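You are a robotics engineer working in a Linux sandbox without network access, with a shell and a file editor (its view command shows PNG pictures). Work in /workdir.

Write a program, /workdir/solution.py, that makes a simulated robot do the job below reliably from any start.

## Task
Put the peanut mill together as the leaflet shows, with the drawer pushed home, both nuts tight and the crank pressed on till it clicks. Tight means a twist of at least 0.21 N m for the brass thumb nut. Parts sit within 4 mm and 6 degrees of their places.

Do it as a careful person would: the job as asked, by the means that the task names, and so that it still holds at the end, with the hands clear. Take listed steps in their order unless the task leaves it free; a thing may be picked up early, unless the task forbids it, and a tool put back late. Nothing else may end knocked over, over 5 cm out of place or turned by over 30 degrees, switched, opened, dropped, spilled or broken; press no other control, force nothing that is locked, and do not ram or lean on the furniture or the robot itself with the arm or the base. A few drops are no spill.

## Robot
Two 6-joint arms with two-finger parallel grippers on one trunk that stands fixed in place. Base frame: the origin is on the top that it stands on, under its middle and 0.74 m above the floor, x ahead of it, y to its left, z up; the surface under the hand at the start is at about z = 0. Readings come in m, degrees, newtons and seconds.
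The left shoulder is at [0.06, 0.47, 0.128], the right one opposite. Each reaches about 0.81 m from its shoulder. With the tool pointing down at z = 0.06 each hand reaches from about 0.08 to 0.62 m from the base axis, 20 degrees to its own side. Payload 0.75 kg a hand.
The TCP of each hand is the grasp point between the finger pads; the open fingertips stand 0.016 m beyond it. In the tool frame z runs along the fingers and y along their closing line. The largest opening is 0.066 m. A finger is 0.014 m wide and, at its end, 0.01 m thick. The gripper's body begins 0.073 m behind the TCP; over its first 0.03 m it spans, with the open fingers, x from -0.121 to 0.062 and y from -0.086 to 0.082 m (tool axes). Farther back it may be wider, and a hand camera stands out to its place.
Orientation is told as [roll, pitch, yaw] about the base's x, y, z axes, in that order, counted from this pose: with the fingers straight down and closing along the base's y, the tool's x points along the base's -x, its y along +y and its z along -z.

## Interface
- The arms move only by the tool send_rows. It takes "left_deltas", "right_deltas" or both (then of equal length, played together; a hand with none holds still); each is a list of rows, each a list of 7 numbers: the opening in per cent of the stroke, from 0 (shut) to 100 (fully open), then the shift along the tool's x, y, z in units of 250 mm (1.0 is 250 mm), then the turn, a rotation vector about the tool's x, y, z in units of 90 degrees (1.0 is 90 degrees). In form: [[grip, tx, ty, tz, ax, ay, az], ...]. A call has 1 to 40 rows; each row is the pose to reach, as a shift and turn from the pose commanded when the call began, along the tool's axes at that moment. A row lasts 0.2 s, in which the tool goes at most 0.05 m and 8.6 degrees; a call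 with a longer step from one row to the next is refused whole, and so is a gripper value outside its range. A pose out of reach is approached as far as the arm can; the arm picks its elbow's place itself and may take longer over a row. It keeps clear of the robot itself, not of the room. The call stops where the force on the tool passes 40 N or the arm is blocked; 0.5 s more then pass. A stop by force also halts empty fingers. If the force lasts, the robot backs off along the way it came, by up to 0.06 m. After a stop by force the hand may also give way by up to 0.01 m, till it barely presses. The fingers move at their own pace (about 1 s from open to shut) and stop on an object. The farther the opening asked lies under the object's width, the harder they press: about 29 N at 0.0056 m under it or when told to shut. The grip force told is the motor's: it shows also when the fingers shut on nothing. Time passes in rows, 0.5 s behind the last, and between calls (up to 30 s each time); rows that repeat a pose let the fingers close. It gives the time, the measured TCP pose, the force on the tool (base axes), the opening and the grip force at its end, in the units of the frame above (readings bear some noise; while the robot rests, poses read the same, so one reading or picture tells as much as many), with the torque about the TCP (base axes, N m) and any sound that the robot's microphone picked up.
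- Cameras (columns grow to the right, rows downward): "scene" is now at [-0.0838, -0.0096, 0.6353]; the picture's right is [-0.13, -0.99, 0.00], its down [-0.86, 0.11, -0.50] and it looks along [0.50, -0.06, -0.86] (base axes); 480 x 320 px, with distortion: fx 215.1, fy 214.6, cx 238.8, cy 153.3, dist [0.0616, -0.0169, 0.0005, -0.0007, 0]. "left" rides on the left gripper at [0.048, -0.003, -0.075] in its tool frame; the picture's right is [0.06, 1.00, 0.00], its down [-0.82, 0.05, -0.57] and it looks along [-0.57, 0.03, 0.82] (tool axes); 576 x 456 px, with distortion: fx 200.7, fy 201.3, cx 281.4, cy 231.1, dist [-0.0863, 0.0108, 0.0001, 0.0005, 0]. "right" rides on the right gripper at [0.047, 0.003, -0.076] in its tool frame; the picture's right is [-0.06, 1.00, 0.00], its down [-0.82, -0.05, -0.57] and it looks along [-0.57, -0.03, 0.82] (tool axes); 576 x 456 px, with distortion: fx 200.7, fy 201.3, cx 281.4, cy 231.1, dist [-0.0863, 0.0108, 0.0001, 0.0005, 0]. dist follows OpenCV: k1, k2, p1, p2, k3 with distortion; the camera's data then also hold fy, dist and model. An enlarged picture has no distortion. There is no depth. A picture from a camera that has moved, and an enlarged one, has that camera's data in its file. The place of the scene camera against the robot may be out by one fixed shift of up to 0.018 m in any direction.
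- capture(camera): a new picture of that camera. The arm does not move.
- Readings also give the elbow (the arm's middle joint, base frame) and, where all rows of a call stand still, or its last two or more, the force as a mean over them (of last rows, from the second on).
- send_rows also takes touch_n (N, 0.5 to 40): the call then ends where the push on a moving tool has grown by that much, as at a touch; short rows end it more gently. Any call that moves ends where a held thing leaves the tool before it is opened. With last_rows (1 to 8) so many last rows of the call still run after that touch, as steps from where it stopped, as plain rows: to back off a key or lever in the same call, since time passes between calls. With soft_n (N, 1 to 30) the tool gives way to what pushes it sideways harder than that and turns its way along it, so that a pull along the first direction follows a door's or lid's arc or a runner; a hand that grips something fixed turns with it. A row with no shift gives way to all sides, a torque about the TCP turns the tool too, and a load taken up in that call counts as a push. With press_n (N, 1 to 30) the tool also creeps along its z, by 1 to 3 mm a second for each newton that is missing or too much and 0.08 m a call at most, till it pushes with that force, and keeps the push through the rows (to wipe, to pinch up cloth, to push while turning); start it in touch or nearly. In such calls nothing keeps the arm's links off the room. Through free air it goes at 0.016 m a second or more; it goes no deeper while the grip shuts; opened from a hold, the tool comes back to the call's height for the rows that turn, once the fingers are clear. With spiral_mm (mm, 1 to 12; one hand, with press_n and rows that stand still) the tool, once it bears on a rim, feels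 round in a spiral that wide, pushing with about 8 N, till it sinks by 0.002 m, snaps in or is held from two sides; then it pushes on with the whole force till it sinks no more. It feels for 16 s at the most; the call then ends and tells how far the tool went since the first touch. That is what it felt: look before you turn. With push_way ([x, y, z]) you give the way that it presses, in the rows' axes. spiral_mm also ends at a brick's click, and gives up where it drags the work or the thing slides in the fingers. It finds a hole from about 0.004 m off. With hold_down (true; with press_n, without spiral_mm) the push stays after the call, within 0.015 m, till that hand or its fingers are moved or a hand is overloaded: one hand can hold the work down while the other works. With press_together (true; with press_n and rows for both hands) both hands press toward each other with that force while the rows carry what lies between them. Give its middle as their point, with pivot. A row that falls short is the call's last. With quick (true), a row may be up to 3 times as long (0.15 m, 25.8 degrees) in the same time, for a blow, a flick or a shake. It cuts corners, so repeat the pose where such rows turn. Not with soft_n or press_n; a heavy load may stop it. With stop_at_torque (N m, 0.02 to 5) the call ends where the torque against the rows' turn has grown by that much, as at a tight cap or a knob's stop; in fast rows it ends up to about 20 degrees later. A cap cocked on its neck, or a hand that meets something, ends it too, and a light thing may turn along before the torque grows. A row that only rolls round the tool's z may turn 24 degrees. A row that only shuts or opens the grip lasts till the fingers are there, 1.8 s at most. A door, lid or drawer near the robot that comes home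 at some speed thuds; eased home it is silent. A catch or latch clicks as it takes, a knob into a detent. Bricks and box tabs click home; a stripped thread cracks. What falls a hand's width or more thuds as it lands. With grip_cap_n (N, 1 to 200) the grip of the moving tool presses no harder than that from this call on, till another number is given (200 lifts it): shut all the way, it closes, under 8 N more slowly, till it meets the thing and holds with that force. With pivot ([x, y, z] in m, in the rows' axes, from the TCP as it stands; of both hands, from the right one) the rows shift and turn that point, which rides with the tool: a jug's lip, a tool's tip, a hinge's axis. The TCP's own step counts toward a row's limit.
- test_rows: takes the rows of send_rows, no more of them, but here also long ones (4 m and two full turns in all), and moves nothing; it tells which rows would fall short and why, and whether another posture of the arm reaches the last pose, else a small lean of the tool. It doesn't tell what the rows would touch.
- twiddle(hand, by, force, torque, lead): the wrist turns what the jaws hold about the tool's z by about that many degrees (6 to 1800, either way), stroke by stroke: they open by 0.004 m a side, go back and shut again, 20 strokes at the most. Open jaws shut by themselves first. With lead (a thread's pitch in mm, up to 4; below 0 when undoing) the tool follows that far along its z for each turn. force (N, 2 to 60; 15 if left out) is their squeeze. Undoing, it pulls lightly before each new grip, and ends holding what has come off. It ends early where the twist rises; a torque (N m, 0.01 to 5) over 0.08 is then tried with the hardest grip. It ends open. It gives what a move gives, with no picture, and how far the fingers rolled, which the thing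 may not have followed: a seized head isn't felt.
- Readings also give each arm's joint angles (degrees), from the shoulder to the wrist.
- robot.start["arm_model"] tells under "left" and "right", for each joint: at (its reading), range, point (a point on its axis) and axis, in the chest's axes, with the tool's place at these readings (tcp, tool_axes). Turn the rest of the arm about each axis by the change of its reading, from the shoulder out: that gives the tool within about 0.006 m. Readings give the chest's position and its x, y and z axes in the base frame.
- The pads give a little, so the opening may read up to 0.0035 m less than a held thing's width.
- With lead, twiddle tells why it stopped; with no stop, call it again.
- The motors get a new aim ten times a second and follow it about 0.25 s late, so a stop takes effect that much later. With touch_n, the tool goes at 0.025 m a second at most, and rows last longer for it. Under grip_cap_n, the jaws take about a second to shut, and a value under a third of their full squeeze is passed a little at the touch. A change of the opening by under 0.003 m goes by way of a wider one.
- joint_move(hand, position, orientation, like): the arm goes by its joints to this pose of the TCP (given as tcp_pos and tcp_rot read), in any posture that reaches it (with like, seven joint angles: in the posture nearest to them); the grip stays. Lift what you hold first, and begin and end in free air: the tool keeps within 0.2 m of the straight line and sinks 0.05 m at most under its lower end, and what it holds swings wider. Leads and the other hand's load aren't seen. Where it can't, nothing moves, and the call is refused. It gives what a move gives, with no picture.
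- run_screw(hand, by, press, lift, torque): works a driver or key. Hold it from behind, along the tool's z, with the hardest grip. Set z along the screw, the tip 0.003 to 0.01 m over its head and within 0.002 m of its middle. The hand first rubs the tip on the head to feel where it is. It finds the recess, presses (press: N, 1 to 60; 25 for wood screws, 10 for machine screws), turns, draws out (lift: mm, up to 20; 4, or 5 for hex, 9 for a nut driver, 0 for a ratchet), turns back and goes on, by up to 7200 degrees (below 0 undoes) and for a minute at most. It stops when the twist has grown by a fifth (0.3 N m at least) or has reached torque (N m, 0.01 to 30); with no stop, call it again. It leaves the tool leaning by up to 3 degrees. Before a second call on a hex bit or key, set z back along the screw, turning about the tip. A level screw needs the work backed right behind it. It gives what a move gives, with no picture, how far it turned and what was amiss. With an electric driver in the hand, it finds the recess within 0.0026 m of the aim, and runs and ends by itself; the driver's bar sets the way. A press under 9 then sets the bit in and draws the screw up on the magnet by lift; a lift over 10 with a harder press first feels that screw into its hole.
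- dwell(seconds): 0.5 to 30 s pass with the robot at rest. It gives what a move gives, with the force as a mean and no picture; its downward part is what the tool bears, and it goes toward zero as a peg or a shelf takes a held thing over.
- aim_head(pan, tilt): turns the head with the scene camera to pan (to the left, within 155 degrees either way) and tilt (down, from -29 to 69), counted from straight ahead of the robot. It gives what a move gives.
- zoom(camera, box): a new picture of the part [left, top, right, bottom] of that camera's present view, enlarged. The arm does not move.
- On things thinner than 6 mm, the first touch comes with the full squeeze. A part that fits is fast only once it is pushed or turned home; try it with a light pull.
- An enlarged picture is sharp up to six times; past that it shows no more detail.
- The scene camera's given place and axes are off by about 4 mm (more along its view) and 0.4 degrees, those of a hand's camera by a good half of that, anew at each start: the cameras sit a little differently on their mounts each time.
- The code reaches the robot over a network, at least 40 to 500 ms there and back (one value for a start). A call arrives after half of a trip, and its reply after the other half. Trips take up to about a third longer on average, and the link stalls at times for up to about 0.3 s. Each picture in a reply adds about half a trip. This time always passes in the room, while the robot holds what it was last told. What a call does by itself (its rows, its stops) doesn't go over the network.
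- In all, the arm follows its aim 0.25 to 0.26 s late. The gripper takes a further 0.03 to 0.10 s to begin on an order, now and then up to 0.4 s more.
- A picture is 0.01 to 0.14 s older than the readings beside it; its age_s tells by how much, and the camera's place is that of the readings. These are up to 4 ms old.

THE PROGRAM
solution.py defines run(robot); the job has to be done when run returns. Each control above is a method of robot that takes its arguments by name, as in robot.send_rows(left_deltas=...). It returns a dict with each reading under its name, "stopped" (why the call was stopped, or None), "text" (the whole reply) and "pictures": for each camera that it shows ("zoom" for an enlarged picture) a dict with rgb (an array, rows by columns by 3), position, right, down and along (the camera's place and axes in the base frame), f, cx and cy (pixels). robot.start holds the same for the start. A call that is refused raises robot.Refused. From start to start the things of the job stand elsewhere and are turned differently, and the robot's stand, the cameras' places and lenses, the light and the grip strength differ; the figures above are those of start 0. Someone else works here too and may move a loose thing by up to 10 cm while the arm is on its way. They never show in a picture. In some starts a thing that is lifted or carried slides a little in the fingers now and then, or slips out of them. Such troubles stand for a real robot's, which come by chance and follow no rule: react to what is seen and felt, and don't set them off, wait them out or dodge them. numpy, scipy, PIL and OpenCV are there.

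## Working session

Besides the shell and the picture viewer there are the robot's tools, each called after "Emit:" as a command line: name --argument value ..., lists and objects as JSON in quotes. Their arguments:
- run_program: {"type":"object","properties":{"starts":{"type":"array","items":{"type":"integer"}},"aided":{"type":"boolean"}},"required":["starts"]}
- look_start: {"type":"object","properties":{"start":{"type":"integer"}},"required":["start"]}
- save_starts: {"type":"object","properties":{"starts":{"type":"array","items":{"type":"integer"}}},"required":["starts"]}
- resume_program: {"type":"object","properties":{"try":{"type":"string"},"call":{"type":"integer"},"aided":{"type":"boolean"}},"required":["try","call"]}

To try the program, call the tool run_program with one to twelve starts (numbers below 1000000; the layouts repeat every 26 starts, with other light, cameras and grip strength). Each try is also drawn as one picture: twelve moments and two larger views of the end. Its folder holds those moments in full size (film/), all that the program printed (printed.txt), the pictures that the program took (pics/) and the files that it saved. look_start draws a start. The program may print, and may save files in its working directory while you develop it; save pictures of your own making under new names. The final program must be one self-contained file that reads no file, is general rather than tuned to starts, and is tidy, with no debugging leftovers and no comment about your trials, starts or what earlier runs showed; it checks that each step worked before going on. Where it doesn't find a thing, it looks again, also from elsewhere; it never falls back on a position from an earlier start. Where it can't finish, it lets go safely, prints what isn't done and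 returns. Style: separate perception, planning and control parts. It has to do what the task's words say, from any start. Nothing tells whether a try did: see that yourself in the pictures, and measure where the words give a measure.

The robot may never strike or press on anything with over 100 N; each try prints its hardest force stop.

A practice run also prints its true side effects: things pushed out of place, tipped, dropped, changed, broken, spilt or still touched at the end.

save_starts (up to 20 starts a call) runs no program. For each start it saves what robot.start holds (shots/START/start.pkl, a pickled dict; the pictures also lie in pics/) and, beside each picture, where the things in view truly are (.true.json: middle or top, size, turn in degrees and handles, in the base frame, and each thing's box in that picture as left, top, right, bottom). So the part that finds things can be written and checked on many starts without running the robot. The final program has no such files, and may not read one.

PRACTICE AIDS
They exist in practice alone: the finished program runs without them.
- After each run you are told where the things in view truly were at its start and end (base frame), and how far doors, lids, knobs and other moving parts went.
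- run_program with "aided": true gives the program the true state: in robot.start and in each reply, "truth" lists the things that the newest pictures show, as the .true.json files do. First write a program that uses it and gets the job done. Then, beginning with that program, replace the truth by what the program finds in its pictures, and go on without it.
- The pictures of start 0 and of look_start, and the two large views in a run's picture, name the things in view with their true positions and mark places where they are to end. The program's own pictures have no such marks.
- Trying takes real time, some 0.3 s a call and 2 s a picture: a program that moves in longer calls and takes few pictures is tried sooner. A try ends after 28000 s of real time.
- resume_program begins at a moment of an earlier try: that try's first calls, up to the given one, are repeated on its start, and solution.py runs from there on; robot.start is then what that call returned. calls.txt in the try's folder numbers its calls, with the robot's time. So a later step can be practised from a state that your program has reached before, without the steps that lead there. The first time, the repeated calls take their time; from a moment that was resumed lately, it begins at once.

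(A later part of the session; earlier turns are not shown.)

```bash
cd /workdir && cat dev/head.py dev/geo.py dev/mat.py dev/solids.py dev/shapes.py
```

```text
"""Put the peanut mill together as its leaflet shows.

Perception fits the outlines of the parts to the pictures and keeps one Kalman filter over the parts,
the cameras and the arms' errors. Planning picks grasps and paths that are in reach and clear of
everything else. Control moves the soft joints with their friction allowed for. The job checks every
step by sight or feel and repeats it where it has not worked.
"""
from dataclasses import dataclass
from functools import cached_property

import cv2
import numpy as np
from scipy.spatial import ConvexHull
from scipy.spatial.transform import Rotation

HANDS = ("left", "right")


class Trouble(Exception):
    """A step did not work."""
# ----------------------------------------------------------------------------
# Geometry
# ----------------------------------------------------------------------------
MM = 0.001
EX, EY, EZ = np.eye(3)
TOOL_DOWN = np.diag([-1.0, 1.0, -1.0])


def vec(*values):
    return np.array(values, float)


def unit(v):
    return v / (np.linalg.norm(v, axis=-1, keepdims=True) + 1e-12)


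def rot(rotvec):
    return Rotation.from_rotvec(np.array(rotvec, float)).as_matrix()


def rotvec_of(matrix):
    return Rotation.from_matrix(matrix).as_rotvec()


def about(axis, degrees):
    return rot(np.asarray(axis, float) * np.radians(degrees))


def rot_between(a, b):
    """The smallest rotation that takes direction a to direction b."""
    axis = np.cross(a, b)
    return rot(unit(axis) * np.arctan2(np.linalg.norm(axis), a @ b))


def wrap(degrees, period=360.0):
    return (degrees + period / 2) % period - period / 2


class Pose:
    """A rigid frame: rotation matrix R and origin p."""

    def __init__(self, p=(0, 0, 0), R=None):
        self.p = np.array(p, float)
        self.R = np.eye(3) if R is None else np.array(R, float)

    def __mul__(self, other):
        return Pose(self.p + self.R @ other.p, self.R @ other.R)

    def __call__(self, points):
        return np.asarray(points, float) @ self.R.T + self.p

    def inv(self):
        return Pose(-self.R.T @ self.p, self.R.T)

    def shifted(self, offset):
        return Pose(self.p + offset, self.R)

    def nudged(self, step):
        """Shift by step[:3] and turn about the own origin by step[3:], both in the outer axes."""
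        return Pose(self.p + step[:3], rot(step[3:]) @ self.R)

    def minus(self, other):
        """The step by which `other` has to be nudged to become this pose."""
        return np.r_[self.p - other.p, rotvec_of(self.R @ other.R.T)]

    @property
    def yaw(self):
        return np.degrees(np.arctan2(self.R[1, 0], self.R[0, 0]))

    @property
    def lean(self):
        return np.degrees(np.arccos(np.clip(self.R[2, 2], -1, 1)))


def upright(p, yaw=0.0):
    return Pose(p, about(EZ, yaw))
# ----------------------------------------------------------------------------
# Perception: materials
# ----------------------------------------------------------------------------
TONE_FLOOR = 18.0
UNKNOWN, FINGER, GROUND, IRON, WALNUT, BEECH, BRASS, RED, STEEL, CHROME = range(10)

# The ground is a tray or the table. Shiny and unknown materials have no colour of their own.
COLOURS = {GROUND: [(185, 180, 160), (160, 120, 75)], IRON: [(55, 55, 56)], WALNUT: [(140, 85, 48)],
           BEECH: [(150, 110, 70)], BRASS: [(170, 130, 35)], RED: [(175, 50, 42)], STEEL: [(150, 150, 146)]}


def contrast_table():
    """For each pair of materials the direction in which the tone changes between them, or zeros."""
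    table = np.zeros((10, 10, 3))
    tones = {material: np.log(np.array(colours) + TONE_FLOOR) for material, colours in COLOURS.items()}
    for a in tones:
        for b in tones:
            changes = tones[a] - tones[b]
            if IRON not in (a, b):
                changes -= changes.mean(1, keepdims=True)
            way = unit(unit(changes).sum(0))
            if np.all(changes @ way > 0.25):
                table[a, b] = way
    return table


CONTRAST = contrast_table()


def colour_masks(tones):
    """Where a picture of the table (logarithms of red, green, blue) has the colour of each material."""
    warm, yellow, light = tones[..., 0] - tones[..., 1], tones[..., 1] - tones[..., 2], tones.mean(-1)
    grey = (np.abs(warm - 0.03) < 0.12) & (np.abs(yellow - 0.07) < 0.14)
    wood = (warm > 0.13) & (warm < 0.5) & (yellow > 0.18) & (yellow < 0.58)
    table, tray = np.median(light[wood]) if wood.any() else np.median(light), np.percentile(light, 92)
    masks = np.ones((10, *light.shape), np.float32)
    masks[IRON] = grey & (light < table - 0.12)
    masks[STEEL] = grey & (light > table - 0.3) & ((light < tray - 0.1) | (yellow < 0.08))
    masks[CHROME] = 0.4 * ((warm < 0.45) & (yellow < 0.5) & (light > table - 0.4) & (light < tray - 0.08)) * (1 + 1.5 * grey)
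    masks[WALNUT] = masks[BEECH] = wood
    masks[BRASS] = (yellow > 0.5) & (warm < 0.5)
    masks[RED] = (warm > 0.55) & (yellow < 0.3)
    return masks
# ----------------------------------------------------------------------------
# Perception: solids that can be ray-cast and outlined
# ----------------------------------------------------------------------------
class Block:
    """A convex solid given by its corners (mm)."""

    def __init__(self, corners, material, lines=()):
        self.corners = np.array(corners, float) * MM
        self.material = material
        self.lines = [(self.corners[a], self.corners[b]) for a, b in lines]
        self.planes = np.unique(np.round(ConvexHull(self.corners).equations, 7), axis=0)

    def hit(self, origin, rays):
        """Distance along each ray to the surface (inf for a miss), and the face that is met."""
        slope = rays @ self.planes[:, :3].T
        height = self.planes[:, :3] @ origin + self.planes[:, 3]
        t = -height / np.where(np.abs(slope) < 1e-12, 1e-12, slope)
        entries = np.where(slope < 0, t, -np.inf)
        enter, leave = entries.max(1), np.where(slope >= 0, t, np.inf).min(1)
        return np.where((enter < leave) & (enter > 0), enter, np.inf), entries.argmax(1)

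    def outline(self, eye, count):
        """Points on the edges, with their tangents."""
        for a, b in self.lines:
            n = count(np.linalg.norm(b - a))
            yield a + np.outer((np.arange(n) + 0.5) / n, b - a), np.tile(unit(b - a), (n, 1))

    def cloud(self, spacing):
        """Points on the faces of the solid's bounding box."""
        low, high = self.corners.min(0), self.corners.max(0)
        ticks = [np.linspace(a, b, int((b - a) / spacing) + 2) for a, b in zip(low, high)]
        grid = np.stack(np.meshgrid(*ticks), -1).reshape(-1, 3)
        return grid[np.any((grid == low) | (grid == high), 1)]

    def distance(self, points):
        """A lower bound of each point's distance from the solid, negative inside it."""
        return (points @ self.planes[:, :3].T + self.planes[:, 3]).max(1)


def box(x, y, z, material, tracked=True):
    corners = [(a, b, c) for a in x for b in y for c in z]
    lines = [(i, i | bit) for i in range(8) for bit in (1, 2, 4) if not i & bit]
    return Block(corners, material, lines if tracked else ())


class Lathe:
    """A solid of revolution given by a profile of (radius, height) pairs (mm)."""

    def __init__(self, profile, material, at=(0, 0, 0), axes=None, rims=None, sides=None):
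        self.profile = np.array(profile, float) * MM
        self.material = material
        self.frame = Pose(vec(*at) * MM, axes)
        self.rims = range(len(profile)) if rims is None else rims
        self.sides = range(len(profile) - 1) if sides is None else sides

    def hit(self, origin, rays):
        o, d = self.frame.inv()(origin), rays @ self.frame.R
        best, face = np.full(len(d), np.inf), np.zeros(len(d), int)
        dz = np.where(np.abs(d[:, 2]) < 1e-9, 1e-9, d[:, 2])
        flat, inward, offset = d[:, 0] ** 2 + d[:, 1] ** 2, d[:, :2] @ o[:2], o[:2] @ o[:2]
        for k, ((r0, z0), (r1, z1)) in enumerate(zip(self.profile[:-1], self.profile[1:])):
            if abs(z1 - z0) < 1e-7:
                t = (z0 - o[2]) / dz
                r2 = offset + 2 * t * inward + t * t * flat
                roots = [(t, (r2 >= min(r0, r1) ** 2) & (r2 <= max(r0, r1) ** 2))]
            else:
                slope = (r1 - r0) / (z1 - z0)
                r_eye = r0 + slope * (o[2] - z0)
                a = flat - (slope * dz) ** 2 + 1e-14
                b = inward - r_eye * slope * dz
                disc = b * b - a * (offset - r_eye ** 2)
                roots = []
                for sign in (-1, 1):
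                    t = (-b + sign * np.sqrt(np.abs(disc))) / a
                    z = o[2] + t * dz
                    roots.append((t, (disc >= 0) & (z >= min(z0, z1)) & (z <= max(z0, z1))))
            for t, valid in roots:
                nearer = valid & (t > 0) & (t < best)
                best[nearer], face[nearer] = t[nearer], k
        return best, face

    def outline(self, eye, count):
        for r, z in self.profile[list(self.rims)]:
            if r > 1e-4:
                n = count(2 * np.pi * r)
                angle = (np.arange(n) + 0.5) * 2 * np.pi / n
                c, s = np.cos(angle), np.sin(angle)
                yield self.frame(np.c_[r * c, r * s, np.full(n, z)]), np.c_[-s, c, 0 * s] @ self.frame.R.T
        e = self.frame.inv()(eye)
        for k in self.sides:
            (r0, z0), (r1, z1) = self.profile[k:k + 2]
            if abs(z1 - z0) < 1.5 * MM:
                continue
            cosine = (r0 + (r1 - r0) / (z1 - z0) * (e[2] - z0)) / (np.hypot(*e[:2]) + 1e-9)
            if abs(cosine) < 0.98:
                for sign in (-1, 1):
                    angle = np.arctan2(e[1], e[0]) + sign * np.arccos(cosine)
                    out = vec(np.cos(angle), np.sin(angle), 0)
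                    a, b = self.frame(out * r0 + EZ * z0), self.frame(out * r1 + EZ * z1)
                    n = count(np.linalg.norm(b - a))
                    yield a + np.outer((np.arange(n) + 0.5) / n, b - a), np.tile(unit(b - a), (n, 1))

    def cloud(self, spacing):
        circles = []
        for a, b in zip(self.profile[:-1], self.profile[1:]):
            for r, z in np.linspace(a, b, int(np.linalg.norm(b - a) / spacing) + 2):
                angle = np.linspace(0, 2 * np.pi, int(2 * np.pi * r / spacing) + 4, endpoint=False)
                circles.append(np.c_[r * np.cos(angle), r * np.sin(angle), np.full(len(angle), z)])
        return self.frame(np.concatenate(circles))


class Thing:
    """Solids at a pose."""

    def __init__(self, solids, pose):
        self.solids, self.pose = solids, pose

    def at(self, pose):
        return Thing(self.solids, pose)

    def cloud(self, spacing):
        return self.pose(np.concatenate([solid.cloud(spacing) for solid in self.solids]))


def cast(eye, rays, things):
    """For each ray the distance to the first surface, that surface's number and its material."""
    depth, surface = np.full(len(rays), np.inf), np.full(len(rays), -1)
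    material = np.full(len(rays), GROUND)
    number = 0
    for thing in things:
        origin, local = thing.pose.inv()(eye), rays @ thing.pose.R
        for solid in thing.solids:
            t, face = solid.hit(origin, local)
            nearer = t < depth
            depth[nearer], surface[nearer] = t[nearer], number + face[nearer]
            material[nearer] = solid.material
            number += 100
    return depth, surface, material
# ----------------------------------------------------------------------------
# Perception: the shapes of the mill's parts (mm)
# ----------------------------------------------------------------------------
# The mill's frame lies on the table under the centre pin; the drawer goes in along +x.
STUD_Y = 82.0
BODY = [box((-89.4, 69.2), (-109.4, 109.4), (2, 13.3), IRON),
        box((-55, 56.9), (-98, 98), (60.8, 73.8), WALNUT),
        Lathe([(34, 74.2), (34, 81.1), (28.8, 81.1), (28.8, 74.2)], IRON),
        Lathe([(4, 74), (4, 123), (2, 125.2), (0, 125.2)], CHROME, rims=(1,), sides=(0,))]
for side in (-1, 1):
    BODY += [box((-54.1, 54.3), (side * 42, side * 96), (13.3, 60.8), WALNUT),
             Lathe([(9.85, 74.2), (9.85, 96), (0, 96)], IRON, (0, side * STUD_Y, 0)),
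             Lathe([(4, 96), (4, 108), (3, 110), (0, 110)], CHROME, (0, side * STUD_Y, 0), rims=(1, 2), sides=(0,))]

# A part's frame lies in the middle of its underside; the drawer's lies at the back of its front board.
ALONG_MINUS_X = np.array([[0, 0, -1], [0, 1, 0], [1, 0, 0]])
DRAWER = [box((-7.6, 0), (-47, 47), (0, 45), BEECH),
          box((0, 97), (36.6, 40), (0, 39.7), BEECH), box((0, 97), (-40, -36.6), (0, 39.7), BEECH),
          box((93.6, 97), (-40, 40), (0, 39.7), BEECH), box((0, 97), (-39, 39), (0, 3), BEECH, tracked=False),
          box((0, 3.4), (-39, 39), (0, 39.7), BEECH, tracked=False),
          Lathe([(4.7, 0), (4.7, 10.7), (9.6, 14.5), (9.6, 23), (8.1, 24.5), (0, 24.5)], BRASS, (-7.6, 0, 26.2),
                ALONG_MINUS_X, rims=(2, 3))]
RING = [Lathe([(28, 0), (28, 22), (19.4, 22), (19.4, 0), (28, 0)], IRON, rims=(0, 1, 2), sides=(0,))]
SPINDLE = [Lathe([(0, 0), (17.3, 0), (17.3, 4), (9, 26), (9, 102), (6, 102), (6, 116.5), (4.5, 118), (0, 118)],
                 CHROME, rims=(1, 4, 6), sides=(2, 3, 5))]
HOPPER = [box((-28, 28), (-95, 95), (0, 4), STEEL),
          Lathe([(23.1, 4), (45, 44.8), (45, 54.8), (42, 54.8), (42, 44.8), (20.2, 4.1), (0, 4.1)], STEEL,
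                rims=(2, 3, 5), sides=(0, 1))]
HOPPER += [Lathe([(4.9, 4), (4.9, 4.1), (0, 4.1)], UNKNOWN, (0, side * 82, 0), rims=(1,), sides=())
           for side in (-1, 1)]
COVER = [Lathe([(10, 0), (41, 0), (41, 6), (47, 6), (47, 10), (15, 10), (15, 26), (10, 26), (10, 0)], RED,
               rims=(3, 4, 5, 6, 7), sides=(3, 5))]
NUT = [Lathe([(4.5, 0), (9, 0), (9, 6.3), (13.6, 6.3), (13.6, 18), (4.5, 18), (4.5, 0)], BRASS,
             rims=(3, 4, 5), sides=(3,))]
CRANK = [Lathe([(0, 0), (12.9, 0), (12.9, 19.3), (11.9, 20.3), (0, 20.3)], IRON, rims=(1, 2), sides=(1,)),
         box((-7.4, 7.4), (-77.5, 0), (13.8, 19.5), IRON),
         Lathe([(5.7, 19.5), (7.3, 28.8), (13, 42), (12.7, 49), (10, 53), (0, 54)], WALNUT, (0, -70.2, 0),
               rims=(2, 3, 4), sides=(0, 1, 2))]


@dataclass
class Shape:
    """A part's solids and what a search needs: a round mark on it, and the turn after which it looks the same."""
    solids: list
    mark: list
    mark_at: np.ndarray
    period: float
    stands_at: float = 4 * MM


COLLAR_MARK = [BODY[2], box((-50, 50), (-50, 50), (60.8, 73.8), WALNUT, tracked=False)]
KNOB_MARK = [Lathe([(0, 18), (8, 18), (9.5, 23), (9.5, 29), (8, 34), (0, 35)], BRASS, rims=(2, 3), sides=())]
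SHAPES = {"body": Shape(BODY, COLLAR_MARK, vec(0, 0, 0), 360, 0.0),
          "drawer": Shape(DRAWER, KNOB_MARK, vec(-26 * MM, 0, 0), 360),
          "ring": Shape(RING, RING, vec(0, 0, 0), 0),
          "spindle": Shape(SPINDLE, SPINDLE, vec(0, 0, 0), 0),
          "hopper": Shape(HOPPER, HOPPER[1:2], vec(0, 0, 0), 180),
          "near nut": Shape(NUT, NUT, vec(0, 0, 0), 0),
          "far nut": Shape(NUT, NUT, vec(0, 0, 0), 0),
          "cover": Shape(COVER, COVER, vec(0, 0, 0), 0),
          "crank": Shape(CRANK, CRANK[:1], vec(0, 0, 0), 360)}


def fingertips(gap):
    """The outlines of a hand's fingers as its own camera sees them, in the tool's frame."""
    corners = [(-1.75, 0.3, 16.8), (7.9, 0.3, 16.8), (-1.75, 3.6, 16.8), (7.9, 3.6, 16.8),
               (-11.1, 2.3, -15), (14.8, 2.3, -15), (-11.1, 15.5, -15), (14.8, 15.5, -15)]
    return [Block([(x, side * (gap / MM / 2 + y), z) for x, y, z in corners], IRON, [(0, 1), (0, 4), (3, 7)])
            for side in (-1, 1)]


def gripper(gap):
    """The room that a hand takes up, in the tool's frame; the two fingers come first."""
    slices = [((-3, 9), (-0.3, 4.6), 17.5), ((-13, 16.5), (1.3, 17), -15), ((-28, 28), (4, 30), -48),
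              ((-21, 21), (6, 30), -70)]
    fingers = [Block([(x, side * (gap / MM / 2 + y), z) for xs, ys, z in slices for x in xs for y in ys], FINGER)
               for side in (-1, 1)]
    return fingers + HAND_BODY


HAND_BODY = [box((-21, 21), (-86, 86), (-100, -70), FINGER), box((21, 58), (-22, 22), (-105, -66), FINGER),
             box((-45, -21), (-25, 25), (-130, -80), FINGER), box((-121, -45), (-28, 28), (-135, -86), FINGER),
             box((-35, 35), (-35, 35), (-220, -100), FINGER)]

# The robot's fixed parts: the camera's pole at the origin and the foot of an arm under its shoulder.
POLE = [Lathe([(48, 0), (48, 43), (44, 45), (44, 57), (32, 60), (32, 102), (20, 104), (20, 300)], FINGER)]
ARM_FOOT = [Lathe([(115, 0), (115, 15), (70, 20), (70, 85), (55, 90), (55, 170)], FINGER)]
```

```bash
cd /workdir && cat dev/edges.py dev/search.py dev/belief.py dev/sight.py
```

```text
# ----------------------------------------------------------------------------
# Perception: fitting the outlines of known shapes to pictures
# ----------------------------------------------------------------------------
PIXEL_ORIGIN = -0.5
EDGE_STEP = 0.08
EDGE_NOISE = 2.5


class View:
    """A picture with its camera; `pose` takes camera axes (right, down, along) to the working frame."""

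    def __init__(self, picture, camera=None):
        self.rgb = np.asarray(picture["rgb"])[:, :, :3]
        self.camera = camera
        axes = np.c_[picture["right"], picture["down"], picture["along"]]
        self.pose = Pose(picture["position"], Rotation.from_matrix(axes).as_matrix())
        self.f = vec(picture["f"], picture.get("fy", picture["f"]))
        self.centre = vec(picture["cx"], picture["cy"])
        self.dist = np.array(picture.get("dist", np.zeros(5)), float)
        self.size = vec(self.rgb.shape[1], self.rgb.shape[0])
        self._blurred = {}

    def tones(self, sigma):
        """The blurred logarithm of the colours, in which edges do not depend on the light."""
        sigma = round(sigma, 1)
        if sigma not in self._blurred:
            smooth = cv2.GaussianBlur(self.rgb.astype(np.float32), (0, 0), sigma)
            self._blurred[sigma] = np.log(smooth + TONE_FLOOR)
        return self._blurred[sigma]

    @cached_property
    def masks(self):
        return colour_masks(self.tones(1.0))

    def has_colour(self, uv, materials):
        """How well the picture has the materials' colours at these places."""
        column, row = np.moveaxis(np.clip(np.round(uv), 0, self.size - 1).astype(int), -1, 0)
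        return self.masks[materials, row, column]

    def project(self, points):
        c = (np.asarray(points) - self.pose.p) @ self.pose.R
        xy = c[..., :2] / np.maximum(c[..., 2:], 1e-3)
        if self.dist.any():
            k1, k2, p1, p2 = self.dist[:4]
            x, y = xy[..., 0], xy[..., 1]
            r2 = np.minimum(x * x + y * y, 6.0)
            gain = 1 + k1 * r2 + k2 * r2 * r2
            xy = np.stack([x * gain + 2 * p1 * x * y + p2 * (r2 + 2 * x * x),
                           y * gain + p1 * (r2 + 2 * y * y) + 2 * p2 * x * y], -1)
        return xy * self.f + self.centre + PIXEL_ORIGIN

    def rays(self, uv):
        K = np.array([[self.f[0], 0, self.centre[0]], [0, self.f[1], self.centre[1]], [0, 0, 1]])
        points = (np.asarray(uv, float) - PIXEL_ORIGIN).reshape(-1, 1, 2)
        xy = cv2.undistortPoints(points, K, self.dist).reshape(-1, 2)
        return unit(np.c_[xy, np.ones(len(xy))] @ self.pose.R.T)

    def shows(self, points, margin=3):
        uv = self.project(points)
        ahead = (np.asarray(points) - self.pose.p) @ self.pose.R[:, 2] > 0.015
        return ahead & np.all((uv > margin) & (uv < self.size - 1 - margin), -1)

    def sample(self, uv, sigma):
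        shape = uv.shape[:-1]
        flat = uv.reshape(-1, 2).astype(np.float32)
        padded = np.zeros((-(-len(flat) // 1024) * 1024, 2), np.float32)
        padded[:len(flat)] = flat
        values = cv2.remap(self.tones(sigma), padded.reshape(-1, 1024, 2), None, cv2.INTER_LINEAR,
                           borderMode=cv2.BORDER_REPLICATE)
        return values.reshape(-1, 3)[:len(flat)].reshape(*shape, 3)


class Outline:
    """The edges of a thing that a view should show, each with the change of tone expected across it."""

    def __init__(self, view, thing, others=()):
        eye = view.pose.p
        pixel = max(np.linalg.norm(thing.pose.p - eye), 0.06) / view.f[0]
        spacing = np.clip(2.5 * MM / pixel, 2.5, 6.0)
        pieces = [piece for solid in thing.solids for piece in solid.outline(
            thing.pose.inv()(eye), lambda length: int(np.clip(length / (pixel * spacing), 3, 90)))]
        local = np.concatenate([p for p, _ in pieces])
        tangents = np.concatenate([t for _, t in pieces])
        self.index = np.flatnonzero(view.shows(thing.pose(local)))
        local, tangents = local[self.index], tangents[self.index]
        points, along = thing.pose(local), tangents @ thing.pose.R.T
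        sight = points - eye
        distance = np.linalg.norm(sight, axis=1)
        across = np.cross(unit(sight), along)
        broad = np.linalg.norm(across, axis=1) > 0.2
        across = unit(across) * (distance * 1.0 / view.f[0])[:, None]
        things = [thing, *others]
        depth_a, surface_a, material_a = cast(eye, unit(sight + across), things)
        depth_b, surface_b, material_b = cast(eye, unit(sight - across), things)
        near, far = np.minimum(depth_a, depth_b) - distance, np.maximum(depth_a, depth_b) - distance
        keep = (broad & (surface_a != surface_b) & (far > -2.5 * MM) & (np.abs(near) < 20 * MM)
                & (material_a != FINGER) & (material_b != FINGER))
        material_a, material_b = material_a[keep], material_b[keep]
        self.view, self.index = view, self.index[keep]
        self.local, self.tangents = local[keep], tangents[keep]
        self.across = across[keep] @ thing.pose.R
        self.change = CONTRAST[material_a, material_b]
        self.signed = np.linalg.norm(self.change, axis=1) > 0
        self.weight = np.where(material_a == material_b, 0.4, 1.0)

    def __len__(self):
        return len(self.local)

    def in_picture(self, pose):
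        """Pixel places and unit normals of the edge points for the thing at `pose`."""
        uv = self.view.project(pose(self.local))
        along = unit(self.view.project(pose(self.local + 1e-4 * self.tangents)) - uv)
        normal = np.c_[-along[:, 1], along[:, 0]]
        side = self.view.project(pose(self.local + self.across)) - uv
        return uv, normal * np.sign(np.sum(normal * side, 1))[:, None]

    def strength(self, step):
        """How well steps of tone (points, ..., 3) look like these edges."""
        extra = (slice(None),) + (None,) * (step.ndim - 2)
        size = np.linalg.norm(step, axis=-1)
        match = np.sum(step * self.change[extra], -1)
        return np.where(self.signed[extra], np.maximum(match, 0), size)

    def peaks(self, pose, reach, stride):
        """All edges that cross the normals within reach: the offsets (pixels) and strengths, zero between them."""
        uv, normal = self.in_picture(pose)
        sigma = max(0.8, stride)
        offsets = np.arange(-reach - 2 * stride, reach + 2.01 * stride, stride)
        along = np.c_[-normal[:, 1], normal[:, 0]] * 1.5
        places = uv[:, None] + normal[:, None] * offsets[None, :, None]
        levels = np.exp(sum(self.view.sample(places + k * along[:, None], sigma) for k in (-1, 0, 1)) / 3)
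        slope = (levels[:, 2:] - levels[:, :-2]) / (2 * stride) * max(sigma, 1.2) * 2.5
        steep = np.linalg.norm(slope, axis=2)
        left, middle, right = steep[:, :-2], steep[:, 1:-1], steep[:, 2:]
        value = self.strength(slope / levels[:, 1:-1])[:, 1:-1] * (middle >= left) * (middle >= right)
        bend = np.minimum(left - 2 * middle + right, -1e-6)
        return offsets[2:-2] + stride * np.clip(0.5 * (left - right) / bend, -0.5, 0.5), value

    def search(self, pose, reach):
        """The offset along each normal to the likeliest edge within reach, and its strength."""
        offsets, value = self.peaks(pose, reach, max(0.5, reach / 14))
        merit = value / (value + EDGE_STEP) * np.exp(-0.5 * (offsets / (0.8 * reach)) ** 2)
        pick = (np.arange(len(self)), merit.argmax(1))
        return offsets[pick], value[pick]

    def jacobian(self, pose):
        """Change of the points' pixel places along their normals for each of the six nudges of the pose."""
        points, (uv, normal) = pose(self.local), self.in_picture(pose)
        shift = np.stack([np.sum((self.view.project(points + 1e-5 * axis) - uv) * normal, 1) for axis in np.eye(3)], 1)
        return np.c_[shift, np.cross(points - pose.p, shift)] / 1e-5


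class Fit:
    """A fitted pose, the share of its edges that the pictures confirm, and its covariance."""

    def __init__(self, pose, support, count, covariance):
        self.pose, self.support, self.count, self.covariance = pose, support, count, covariance


def certainty(value):
    return value ** 2 / (value ** 2 + EDGE_STEP ** 2)


def fit_pose(view, thing, prior, others, reaches, start=None):
    """Refine a thing's pose against the view; `prior` is the 6 x 6 covariance about thing.pose."""
    pose = thing.pose if start is None else start
    stiffness = np.linalg.inv(prior)
    for reach in reaches:
        outline = Outline(view, thing.at(pose), others)
        if len(outline) < 3:
            return Fit(pose, 0.0, 0, prior)
        offsets, value = outline.search(pose, reach)
        J, weights = outline.jacobian(pose), outline.weight * certainty(value)
        step, drift = np.zeros(6), pose.minus(thing.pose)
        damping = stiffness * max(0, (reach / 3) ** 2 - 1)
        for scale in (1.0, 0.6, 0.4, 0.3, 0.25, 0.25):
            width = max(reach * scale, 0.6)
            w = weights / (1 + ((offsets - J @ step) / width) ** 2) ** 2 / EDGE_NOISE ** 2
            information = (J.T * w) @ J + stiffness
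            step = np.linalg.solve(information + damping, J.T @ (w * offsets) - stiffness @ drift)
        pose = pose.nudged(step)
    support = np.sum(weights * (np.abs(offsets - J @ step) < 1.3)) / np.sum(outline.weight)
    return Fit(pose, support, len(outline), np.linalg.inv(information))


def spread(shift, lean, spin):
    """A pose covariance from deviations in mm (one or three) and degrees (about level axes and z)."""
    return np.diag(np.r_[np.ones(3) * shift * MM, np.radians([lean, lean, spin])] ** 2)


def edge_scores(outline, pose, steps, blur, limit=160):
    """How well the picture shows the outline for each of the nudges `steps` of `pose`."""
    view = outline.view
    some = np.unique(np.linspace(0, len(outline) - 1, limit).astype(int))
    turns = Rotation.from_rotvec(steps[:, 3:]).as_matrix()
    origins = pose.p + steps[:, :3]
    arms, across = outline.local[some] @ pose.R.T, outline.across[some] @ pose.R.T
    points = np.einsum("kij,nj->nki", turns, arms) + origins
    uv = view.project(points)
    normal = unit(view.project(points + np.einsum("kij,nj->nki", turns, across)) - uv) * blur * 1.3
    step = view.sample(uv + normal, blur) - view.sample(uv - normal, blur)
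    size = np.where(outline.signed[some, None], np.maximum(np.einsum("nkc,nc->nk", step, outline.change[some]), 0),
                    0.7 * np.linalg.norm(step, axis=2))
    return outline.weight[some] @ (size / (size + 2 * EDGE_STEP)) / outline.weight[some].sum()


def narrow_down(score, J, prior, pixels, middle):
    """The nudges that score best: drawn widely at first, then ever closer to the best ones so far."""
    random = np.random.default_rng(0)
    metric, stiffness = J.T @ J / len(J), np.linalg.inv(prior)
    best, count = np.zeros((1, 6)), 1500
    while pixels > 1.0 or len(best) == 1:
        root = np.linalg.cholesky(np.linalg.inv(metric * 4 / pixels ** 2 + stiffness / 1.5))
        steps = np.r_[best, np.resize(best, (count, 6)) + random.standard_normal((count, 6)) @ root.T]
        scores = score(steps, pixels) - 0.002 * np.sum((steps - middle) @ stiffness * (steps - middle), 1)
        best, count, pixels = steps[np.argsort(-scores)[:40]], 800, 0.65 * pixels
    return best


def better_alignment(view, thing, prior, others, pose, reach=12, stride=0.5):
    """The pose near by at which the most points of the outline lie on some edge."""
    outline = Outline(view, thing.at(pose), others)
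    if len(outline) < 8:
        return pose
    merit = (certainty(outline.peaks(pose, reach, stride)[1]) * outline.weight[:, None]).astype(np.float32)
    some = np.unique(np.linspace(0, len(outline) - 1, 400).astype(int))
    merit, J = np.pad(merit[some], ((0, 0), (8, 8))), outline.jacobian(pose)[some]

    def score(steps, pixels):
        width = max(0.9, pixels / 5) / stride
        soft = np.max([np.roll(merit, k, 1) * np.exp(-0.5 * (k / width) ** 2) for k in range(-7, 8)], 0)
        column = np.clip(np.round((J @ steps.T + reach) / stride).astype(int) + 8, 0, merit.shape[1] - 1)
        return np.take_along_axis(soft, column, 1).sum(0) / outline.weight[some].sum()

    return pose.nudged(narrow_down(score, J, prior, 7.0, thing.pose.minus(pose))[0])


def hunt_pose(view, thing, prior, others):
    """Like fit_pose, for a pose that may be far out."""
    outline, start = Outline(view, thing, others), thing.pose
    if len(outline) < 8:
        return Fit(start, 0.0, 0, prior)
    J = outline.jacobian(start)
    pixels = np.sqrt(np.trace(J.T @ J @ prior) / len(J))
    starts = [start]
    if pixels > 4:
        steps = narrow_down(lambda steps, width: edge_scores(outline, start, steps, float(np.clip(width / 6, 1.5, 9))),
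                            J, prior, 4 * pixels, 0.0)
        starts.append(fit_pose(view, thing, prior, others, (7, 4), start.nudged(steps[0])).pose)
    starts += [better_alignment(view, thing, prior, others, pose) for pose in starts]
    fits = [fit_pose(view, thing, prior, others, (4, 2), pose) for pose in starts]
    return fit_pose(view, thing, prior, others, (2, 2), max(fits, key=lambda fit: fit.support).pose)
# ----------------------------------------------------------------------------
# Perception: searching the table for a part
# ----------------------------------------------------------------------------
GRID, TILE = 3 * MM, 30
ON_THE_TABLE = spread((4, 4, 2.5), 0.5, 5)


def level_steps(ticks):
    grid = np.stack(np.meshgrid(ticks, ticks, indexing="ij"), -1).reshape(-1, 2)
    return np.pad(grid, ((0, 0), (0, 4)))


def visible_surface(view, thing, others=(), side=12):
    """Points of the thing that the view shows, and their materials."""
    uv = view.project(thing.cloud(15 * MM))
    ticks = [np.linspace(a, b, side + 2)[1:-1] for a, b in zip(uv.min(0), uv.max(0))]
    rays = view.rays(np.stack(np.meshgrid(*ticks), -1).reshape(-1, 2))
    depth, _, material = cast(view.pose.p, rays, [thing])
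    seen = depth < cast(view.pose.p, rays, others)[0]
    return view.pose.p + rays[seen] * depth[seen, None], material[seen]


def likeness(view, thing, steps, blur):
    """How well the picture has the colours and the edges of the thing, for each of its level shifts."""
    points, materials = visible_surface(view, thing)
    scores = np.zeros(len(steps))
    if len(points) >= 8:
        colour = view.has_colour(view.project(points + steps[:, None, :3]), materials).mean(1)
        likely = colour > 0.25
        outline = Outline(view, thing) if likely.any() else ()
        if len(outline) >= 6:
            scores[likely] = colour[likely] * edge_scores(outline, thing.pose, steps[likely], blur, limit=70)
    return scores


def likely_spots(view, solids, area, height, count):
    """The places within the area (two corners) where the picture looks most like the round solids."""
    low, high = area
    tiles = np.ceil((high - low) / (GRID * TILE)).astype(int)
    steps = level_steps((np.arange(TILE) - (TILE - 1) / 2) * GRID)
    scores = np.zeros(tiles * TILE, np.float32)
    for i, j in np.ndindex(*tiles):
        middle = np.r_[low + (vec(i, j) + 0.5) * GRID * TILE, height]
        tile = likeness(view, Thing(solids, Pose(middle)), steps, 1.5)
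        scores[i * TILE:(i + 1) * TILE, j * TILE:(j + 1) * TILE] = tile.reshape(TILE, TILE)
    peaks = np.argwhere((scores == cv2.dilate(scores, np.ones((7, 7)))) & (scores > 0.03))
    peaks = sorted(peaks, key=lambda peak: -scores[tuple(peak)])
    spots = [np.r_[low + (peak + 0.5) * GRID, height] for peak in peaks]
    return [spot for spot in spots if np.all(spot[:2] < high)][:count]


def best_turn(view, shape, spot):
    """The part's likeliest pose with its round mark at the spot."""
    steps, best = level_steps(np.arange(-2, 3) * 2.5 * MM), (-1.0, None)
    for yaw in np.arange(0, shape.period, 7.5):
        pose = upright(spot, yaw) * Pose(-shape.mark_at)
        scores = likeness(view, Thing(shape.solids, pose), steps, 2.0)
        if scores.max() > best[0]:
            best = scores.max(), pose.nudged(steps[scores.argmax()])
    return best[1]


def colour_match(view, thing, others):
    points, materials = visible_surface(view, thing, others, side=26)
    return float(view.has_colour(view.project(points), materials).mean()) if len(points) else 0.0


def search_table(view, shape, area, others):
    """Candidates (merit, pose) for a part that stands upright within the area, the best first."""
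    found = []
    for spot in likely_spots(view, shape.mark, area, shape.stands_at, 4 if shape.period else 8):
        pose = best_turn(view, shape, spot) if shape.period else Pose(spot)
        fit = fit_pose(view, Thing(shape.solids, pose), ON_THE_TABLE, others, reaches=(5, 3, 2, 2))
        found.append((fit.support * colour_match(view, Thing(shape.solids, fit.pose), others), fit.pose))
    return sorted(found, key=lambda pair: -pair[0])
# ----------------------------------------------------------------------------
# Perception: what is known of the parts, the cameras and the arms
# ----------------------------------------------------------------------------
JOINT_OFFSETS = np.radians([0.7, 0.7, 0.8, 2.0, 1.5, 4.0])
JOINT_PLAY = np.radians(0.2)
MODEL_ERROR = spread(0.15, 0.12, 0.12)


class Belief:
    """A Kalman filter in which every entry has six numbers.

    Parts and cameras are nudges of a pose in their parent's frame (the base, a hand or the mill).
    Each arm has the lasting offsets of its joints, and their play, which changes as they move.
    """

    def __init__(self, chains, angles):
        self.chains, self.angles = chains, dict(angles)
        self.slots, self.nominal, self.parent = {}, {}, {}
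        self.x, self.P = np.zeros(0), np.zeros((0, 0))
        for hand in HANDS:
            self._restart(hand + " offsets", np.diag(JOINT_OFFSETS ** 2))
            self._restart(hand + " play", np.eye(6) * JOINT_PLAY ** 2)

    def _restart(self, name, covariance):
        if name not in self.slots:
            self.slots[name] = slice(len(self.x), len(self.x) + 6)
            self.x, self.P = np.pad(self.x, (0, 6)), np.pad(self.P, (0, 6))
        slot = self.slots[name]
        self.x[slot] = self.P[slot, :] = self.P[:, slot] = 0
        self.P[slot, slot] = covariance

    def put(self, name, pose, covariance, parent=None):
        """Know a thing anew; its pose and covariance are given in the base frame."""
        frame = Pose() if parent is None else self.pose(parent)
        turn = np.kron(np.eye(2), frame.R.T)
        self.nominal[name], self.parent[name] = frame.inv() * pose, parent
        self._restart(name, turn @ covariance @ turn.T)

    def loosen(self, name, covariance):
        """Allow for a thing having moved in its parent's frame."""
        parent = self.parent[name]
        turn = np.eye(6) if parent is None else np.kron(np.eye(2), self.pose(parent).R.T)
        self.P[self.slots[name], self.slots[name]] += turn @ covariance @ turn.T

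    def forget(self, name):
        self.nominal.pop(name, None)
        self.parent.pop(name, None)

    def knows(self, name):
        return name in self.nominal

    def read_joints(self, hand, angles):
        kept = np.exp(-np.abs(angles - self.angles[hand]) / 0.15)
        slot = self.slots[hand + " play"]
        self.x[slot] *= kept
        self.P[slot, :] *= kept[:, None]
        self.P[:, slot] *= kept
        self.P[slot, slot] += np.diag(1 - kept ** 2) * JOINT_PLAY ** 2
        self.angles[hand] = angles

    def joint_error(self, hand, x=None):
        x = self.x if x is None else x
        return x[self.slots[hand + " offsets"]] + x[self.slots[hand + " play"]]

    def pose(self, name, x=None):
        x = self.x if x is None else x
        if name in HANDS:
            return self.chains[name].forward(self.angles[name] + self.joint_error(name, x))
        local = self.nominal[name].nudged(x[self.slots[name]])
        return local if self.parent[name] is None else self.pose(self.parent[name], x) * local

    def _entries(self, name):
        if name in HANDS:
            return {name + " offsets", name + " play"}
        return set() if name is None else {name} | self._entries(self.parent[name])

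    def sensitivity(self, name, observer):
        """How the thing seems to be nudged, seen from the observer, for a change of each number."""
        pose, place = self.pose(name), self.pose(observer)
        H = np.zeros((6, len(self.x)))
        for entry in self._entries(name) ^ self._entries(observer):
            for k in range(self.slots[entry].start, self.slots[entry].stop):
                x = self.x.copy()
                x[k] += 1e-5
                H[:, k] = (place * self.pose(observer, x).inv() * self.pose(name, x)).minus(pose) / 1e-5
        return H

    def doubt(self, name, observer):
        """The covariance of the thing's pose as seen from the observer."""
        H = self.sensitivity(name, observer)
        return H @ self.P @ H.T + MODEL_ERROR

    def absorb(self, name, observer, fit):
        """Take in a fit that was made with doubt(name, observer) as its prior."""
        H = self.sensitivity(name, observer)
        prior = H @ self.P @ H.T + MODEL_ERROR
        gain = self.P @ H.T @ np.linalg.inv(prior)
        self.x = self.x + gain @ fit.pose.minus(self.pose(name))
        self.P = self.P - gain @ (prior - fit.covariance) @ gain.T
        self.P = (self.P + self.P.T) / 2
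# ----------------------------------------------------------------------------
# Perception: taking pictures and measuring the parts in them
# ----------------------------------------------------------------------------
SURE, LIKELY = 0.68, 0.5
FINEST_PIXEL = 0.3 * MM
TABLE_HALVES = {"left": (vec(-0.04, -0.06), vec(0.35, 0.42)), "right": (vec(-0.04, -0.42), vec(0.35, 0.06))}


class Sight:
    def __init__(self, link):
        self.link, self.belief = link, link.belief
        self.lenses = {camera: View(picture) for camera, picture in link.robot.start["pictures"].items()}
        self.belief.put("scene camera", self.lenses["scene"].pose, spread(9, 0.45, 0.45))
        for hand in HANDS:
            self.belief.put(hand + " camera", self.lenses[hand].pose, spread(2.3, 0.25, 0.25), hand)

    def thing(self, name):
        solids = gripper(self.link.gap(name)) if name in HANDS else SHAPES[name].solids
        return Thing(solids, self.belief.pose(name))

    def things(self, *without):
        names = [name for name in SHAPES if self.belief.knows(name)] + list(HANDS)
        return [self.thing(name) for name in names if name not in without]

    def picture(self, camera, points, margin=0.0):
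        """An enlarged picture that shows the points, with that margin (m) around them."""
        lens = self.lenses[camera]
        lens.pose = self.belief.pose(camera + " camera")
        around = np.concatenate([points + margin * way for way in (*np.eye(3), *-np.eye(3))])
        uv = np.clip(lens.project(around), 0, lens.size)
        low, high = uv.min(0), uv.max(0)
        finest = lens.f[0] * FINEST_PIXEL / np.linalg.norm(points.mean(0) - lens.pose.p)
        half = lens.size / 2 * np.clip(max(*(high - low) / lens.size, finest), 1 / 6, 0.95)
        middle = np.clip((low + high) / 2, half, lens.size - half)
        reply = self.link.call("zoom", camera=camera, box=[float(v) for v in (*(middle - half), *(middle + half))])
        view = View(reply["pictures"]["zoom"], camera + " camera")
        if camera in HANDS:
            tool = view.pose * self.belief.nominal[view.camera].inv()
            angles = self.link.chains[camera].inverse(tool, self.belief.angles[camera])
            if angles is not None:
                self.belief.read_joints(camera, angles)
        view.pose = self.belief.pose(view.camera)
        return view

    def measure(self, view, name, slack=None):
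        """Fit a thing in the view and take that in. If it is not where it should be, allow it `slack`.

        A hand stands for its own fingers. Returns whether the thing was seen.
        """
        view.pose = self.belief.pose(view.camera)
        thing = Thing(fingertips(self.link.gap(name)), self.belief.pose(name)) if name in HANDS else self.thing(name)
        others, prior = self.things(name), self.belief.doubt(name, view.camera)
        fit, moved = hunt_pose(view, thing, prior, others), False
        if fit.support < SURE and slack is not None:
            wide = hunt_pose(view, thing, prior + slack, others)
            if wide.support > fit.support + 0.08:
                fit, moved = wide, True
        if fit.support < LIKELY or fit.count < 20:
            return False
        if moved:
            self.belief.loosen(name, slack)
        self.belief.absorb(name, view.camera, fit)
        return True

    def survey(self, area):
        low, high = area
        corners = [(x, y, z) for x in (low[0], high[0]) for y in (low[1], high[1]) for z in (0, 0.06)]
        return self.picture("scene", np.array(corners))

    def find(self, view, name, area):
        """Search the area of the table for a part and take in where it stands. Returns whether it was found."""
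        view.pose = self.belief.pose(view.camera)
        shape, others = SHAPES[name], self.things(name)
        taken = [self.belief.pose(other).p for other in SHAPES if other != name and self.belief.knows(other)]
        for merit, pose in search_table(view, shape, area, others):
            if merit > LIKELY and all(np.linalg.norm(pose.p - place) > 22 * MM for place in taken):
                standing = upright(np.r_[pose.p[:2], shape.stands_at], pose.yaw)
                self.belief.put(name, standing, spread((15, 15, 0.5 if name == "body" else 2), 0.15, 5))
                if self.measure(view, name):
                    return True
        self.belief.forget(name)
        return False
```

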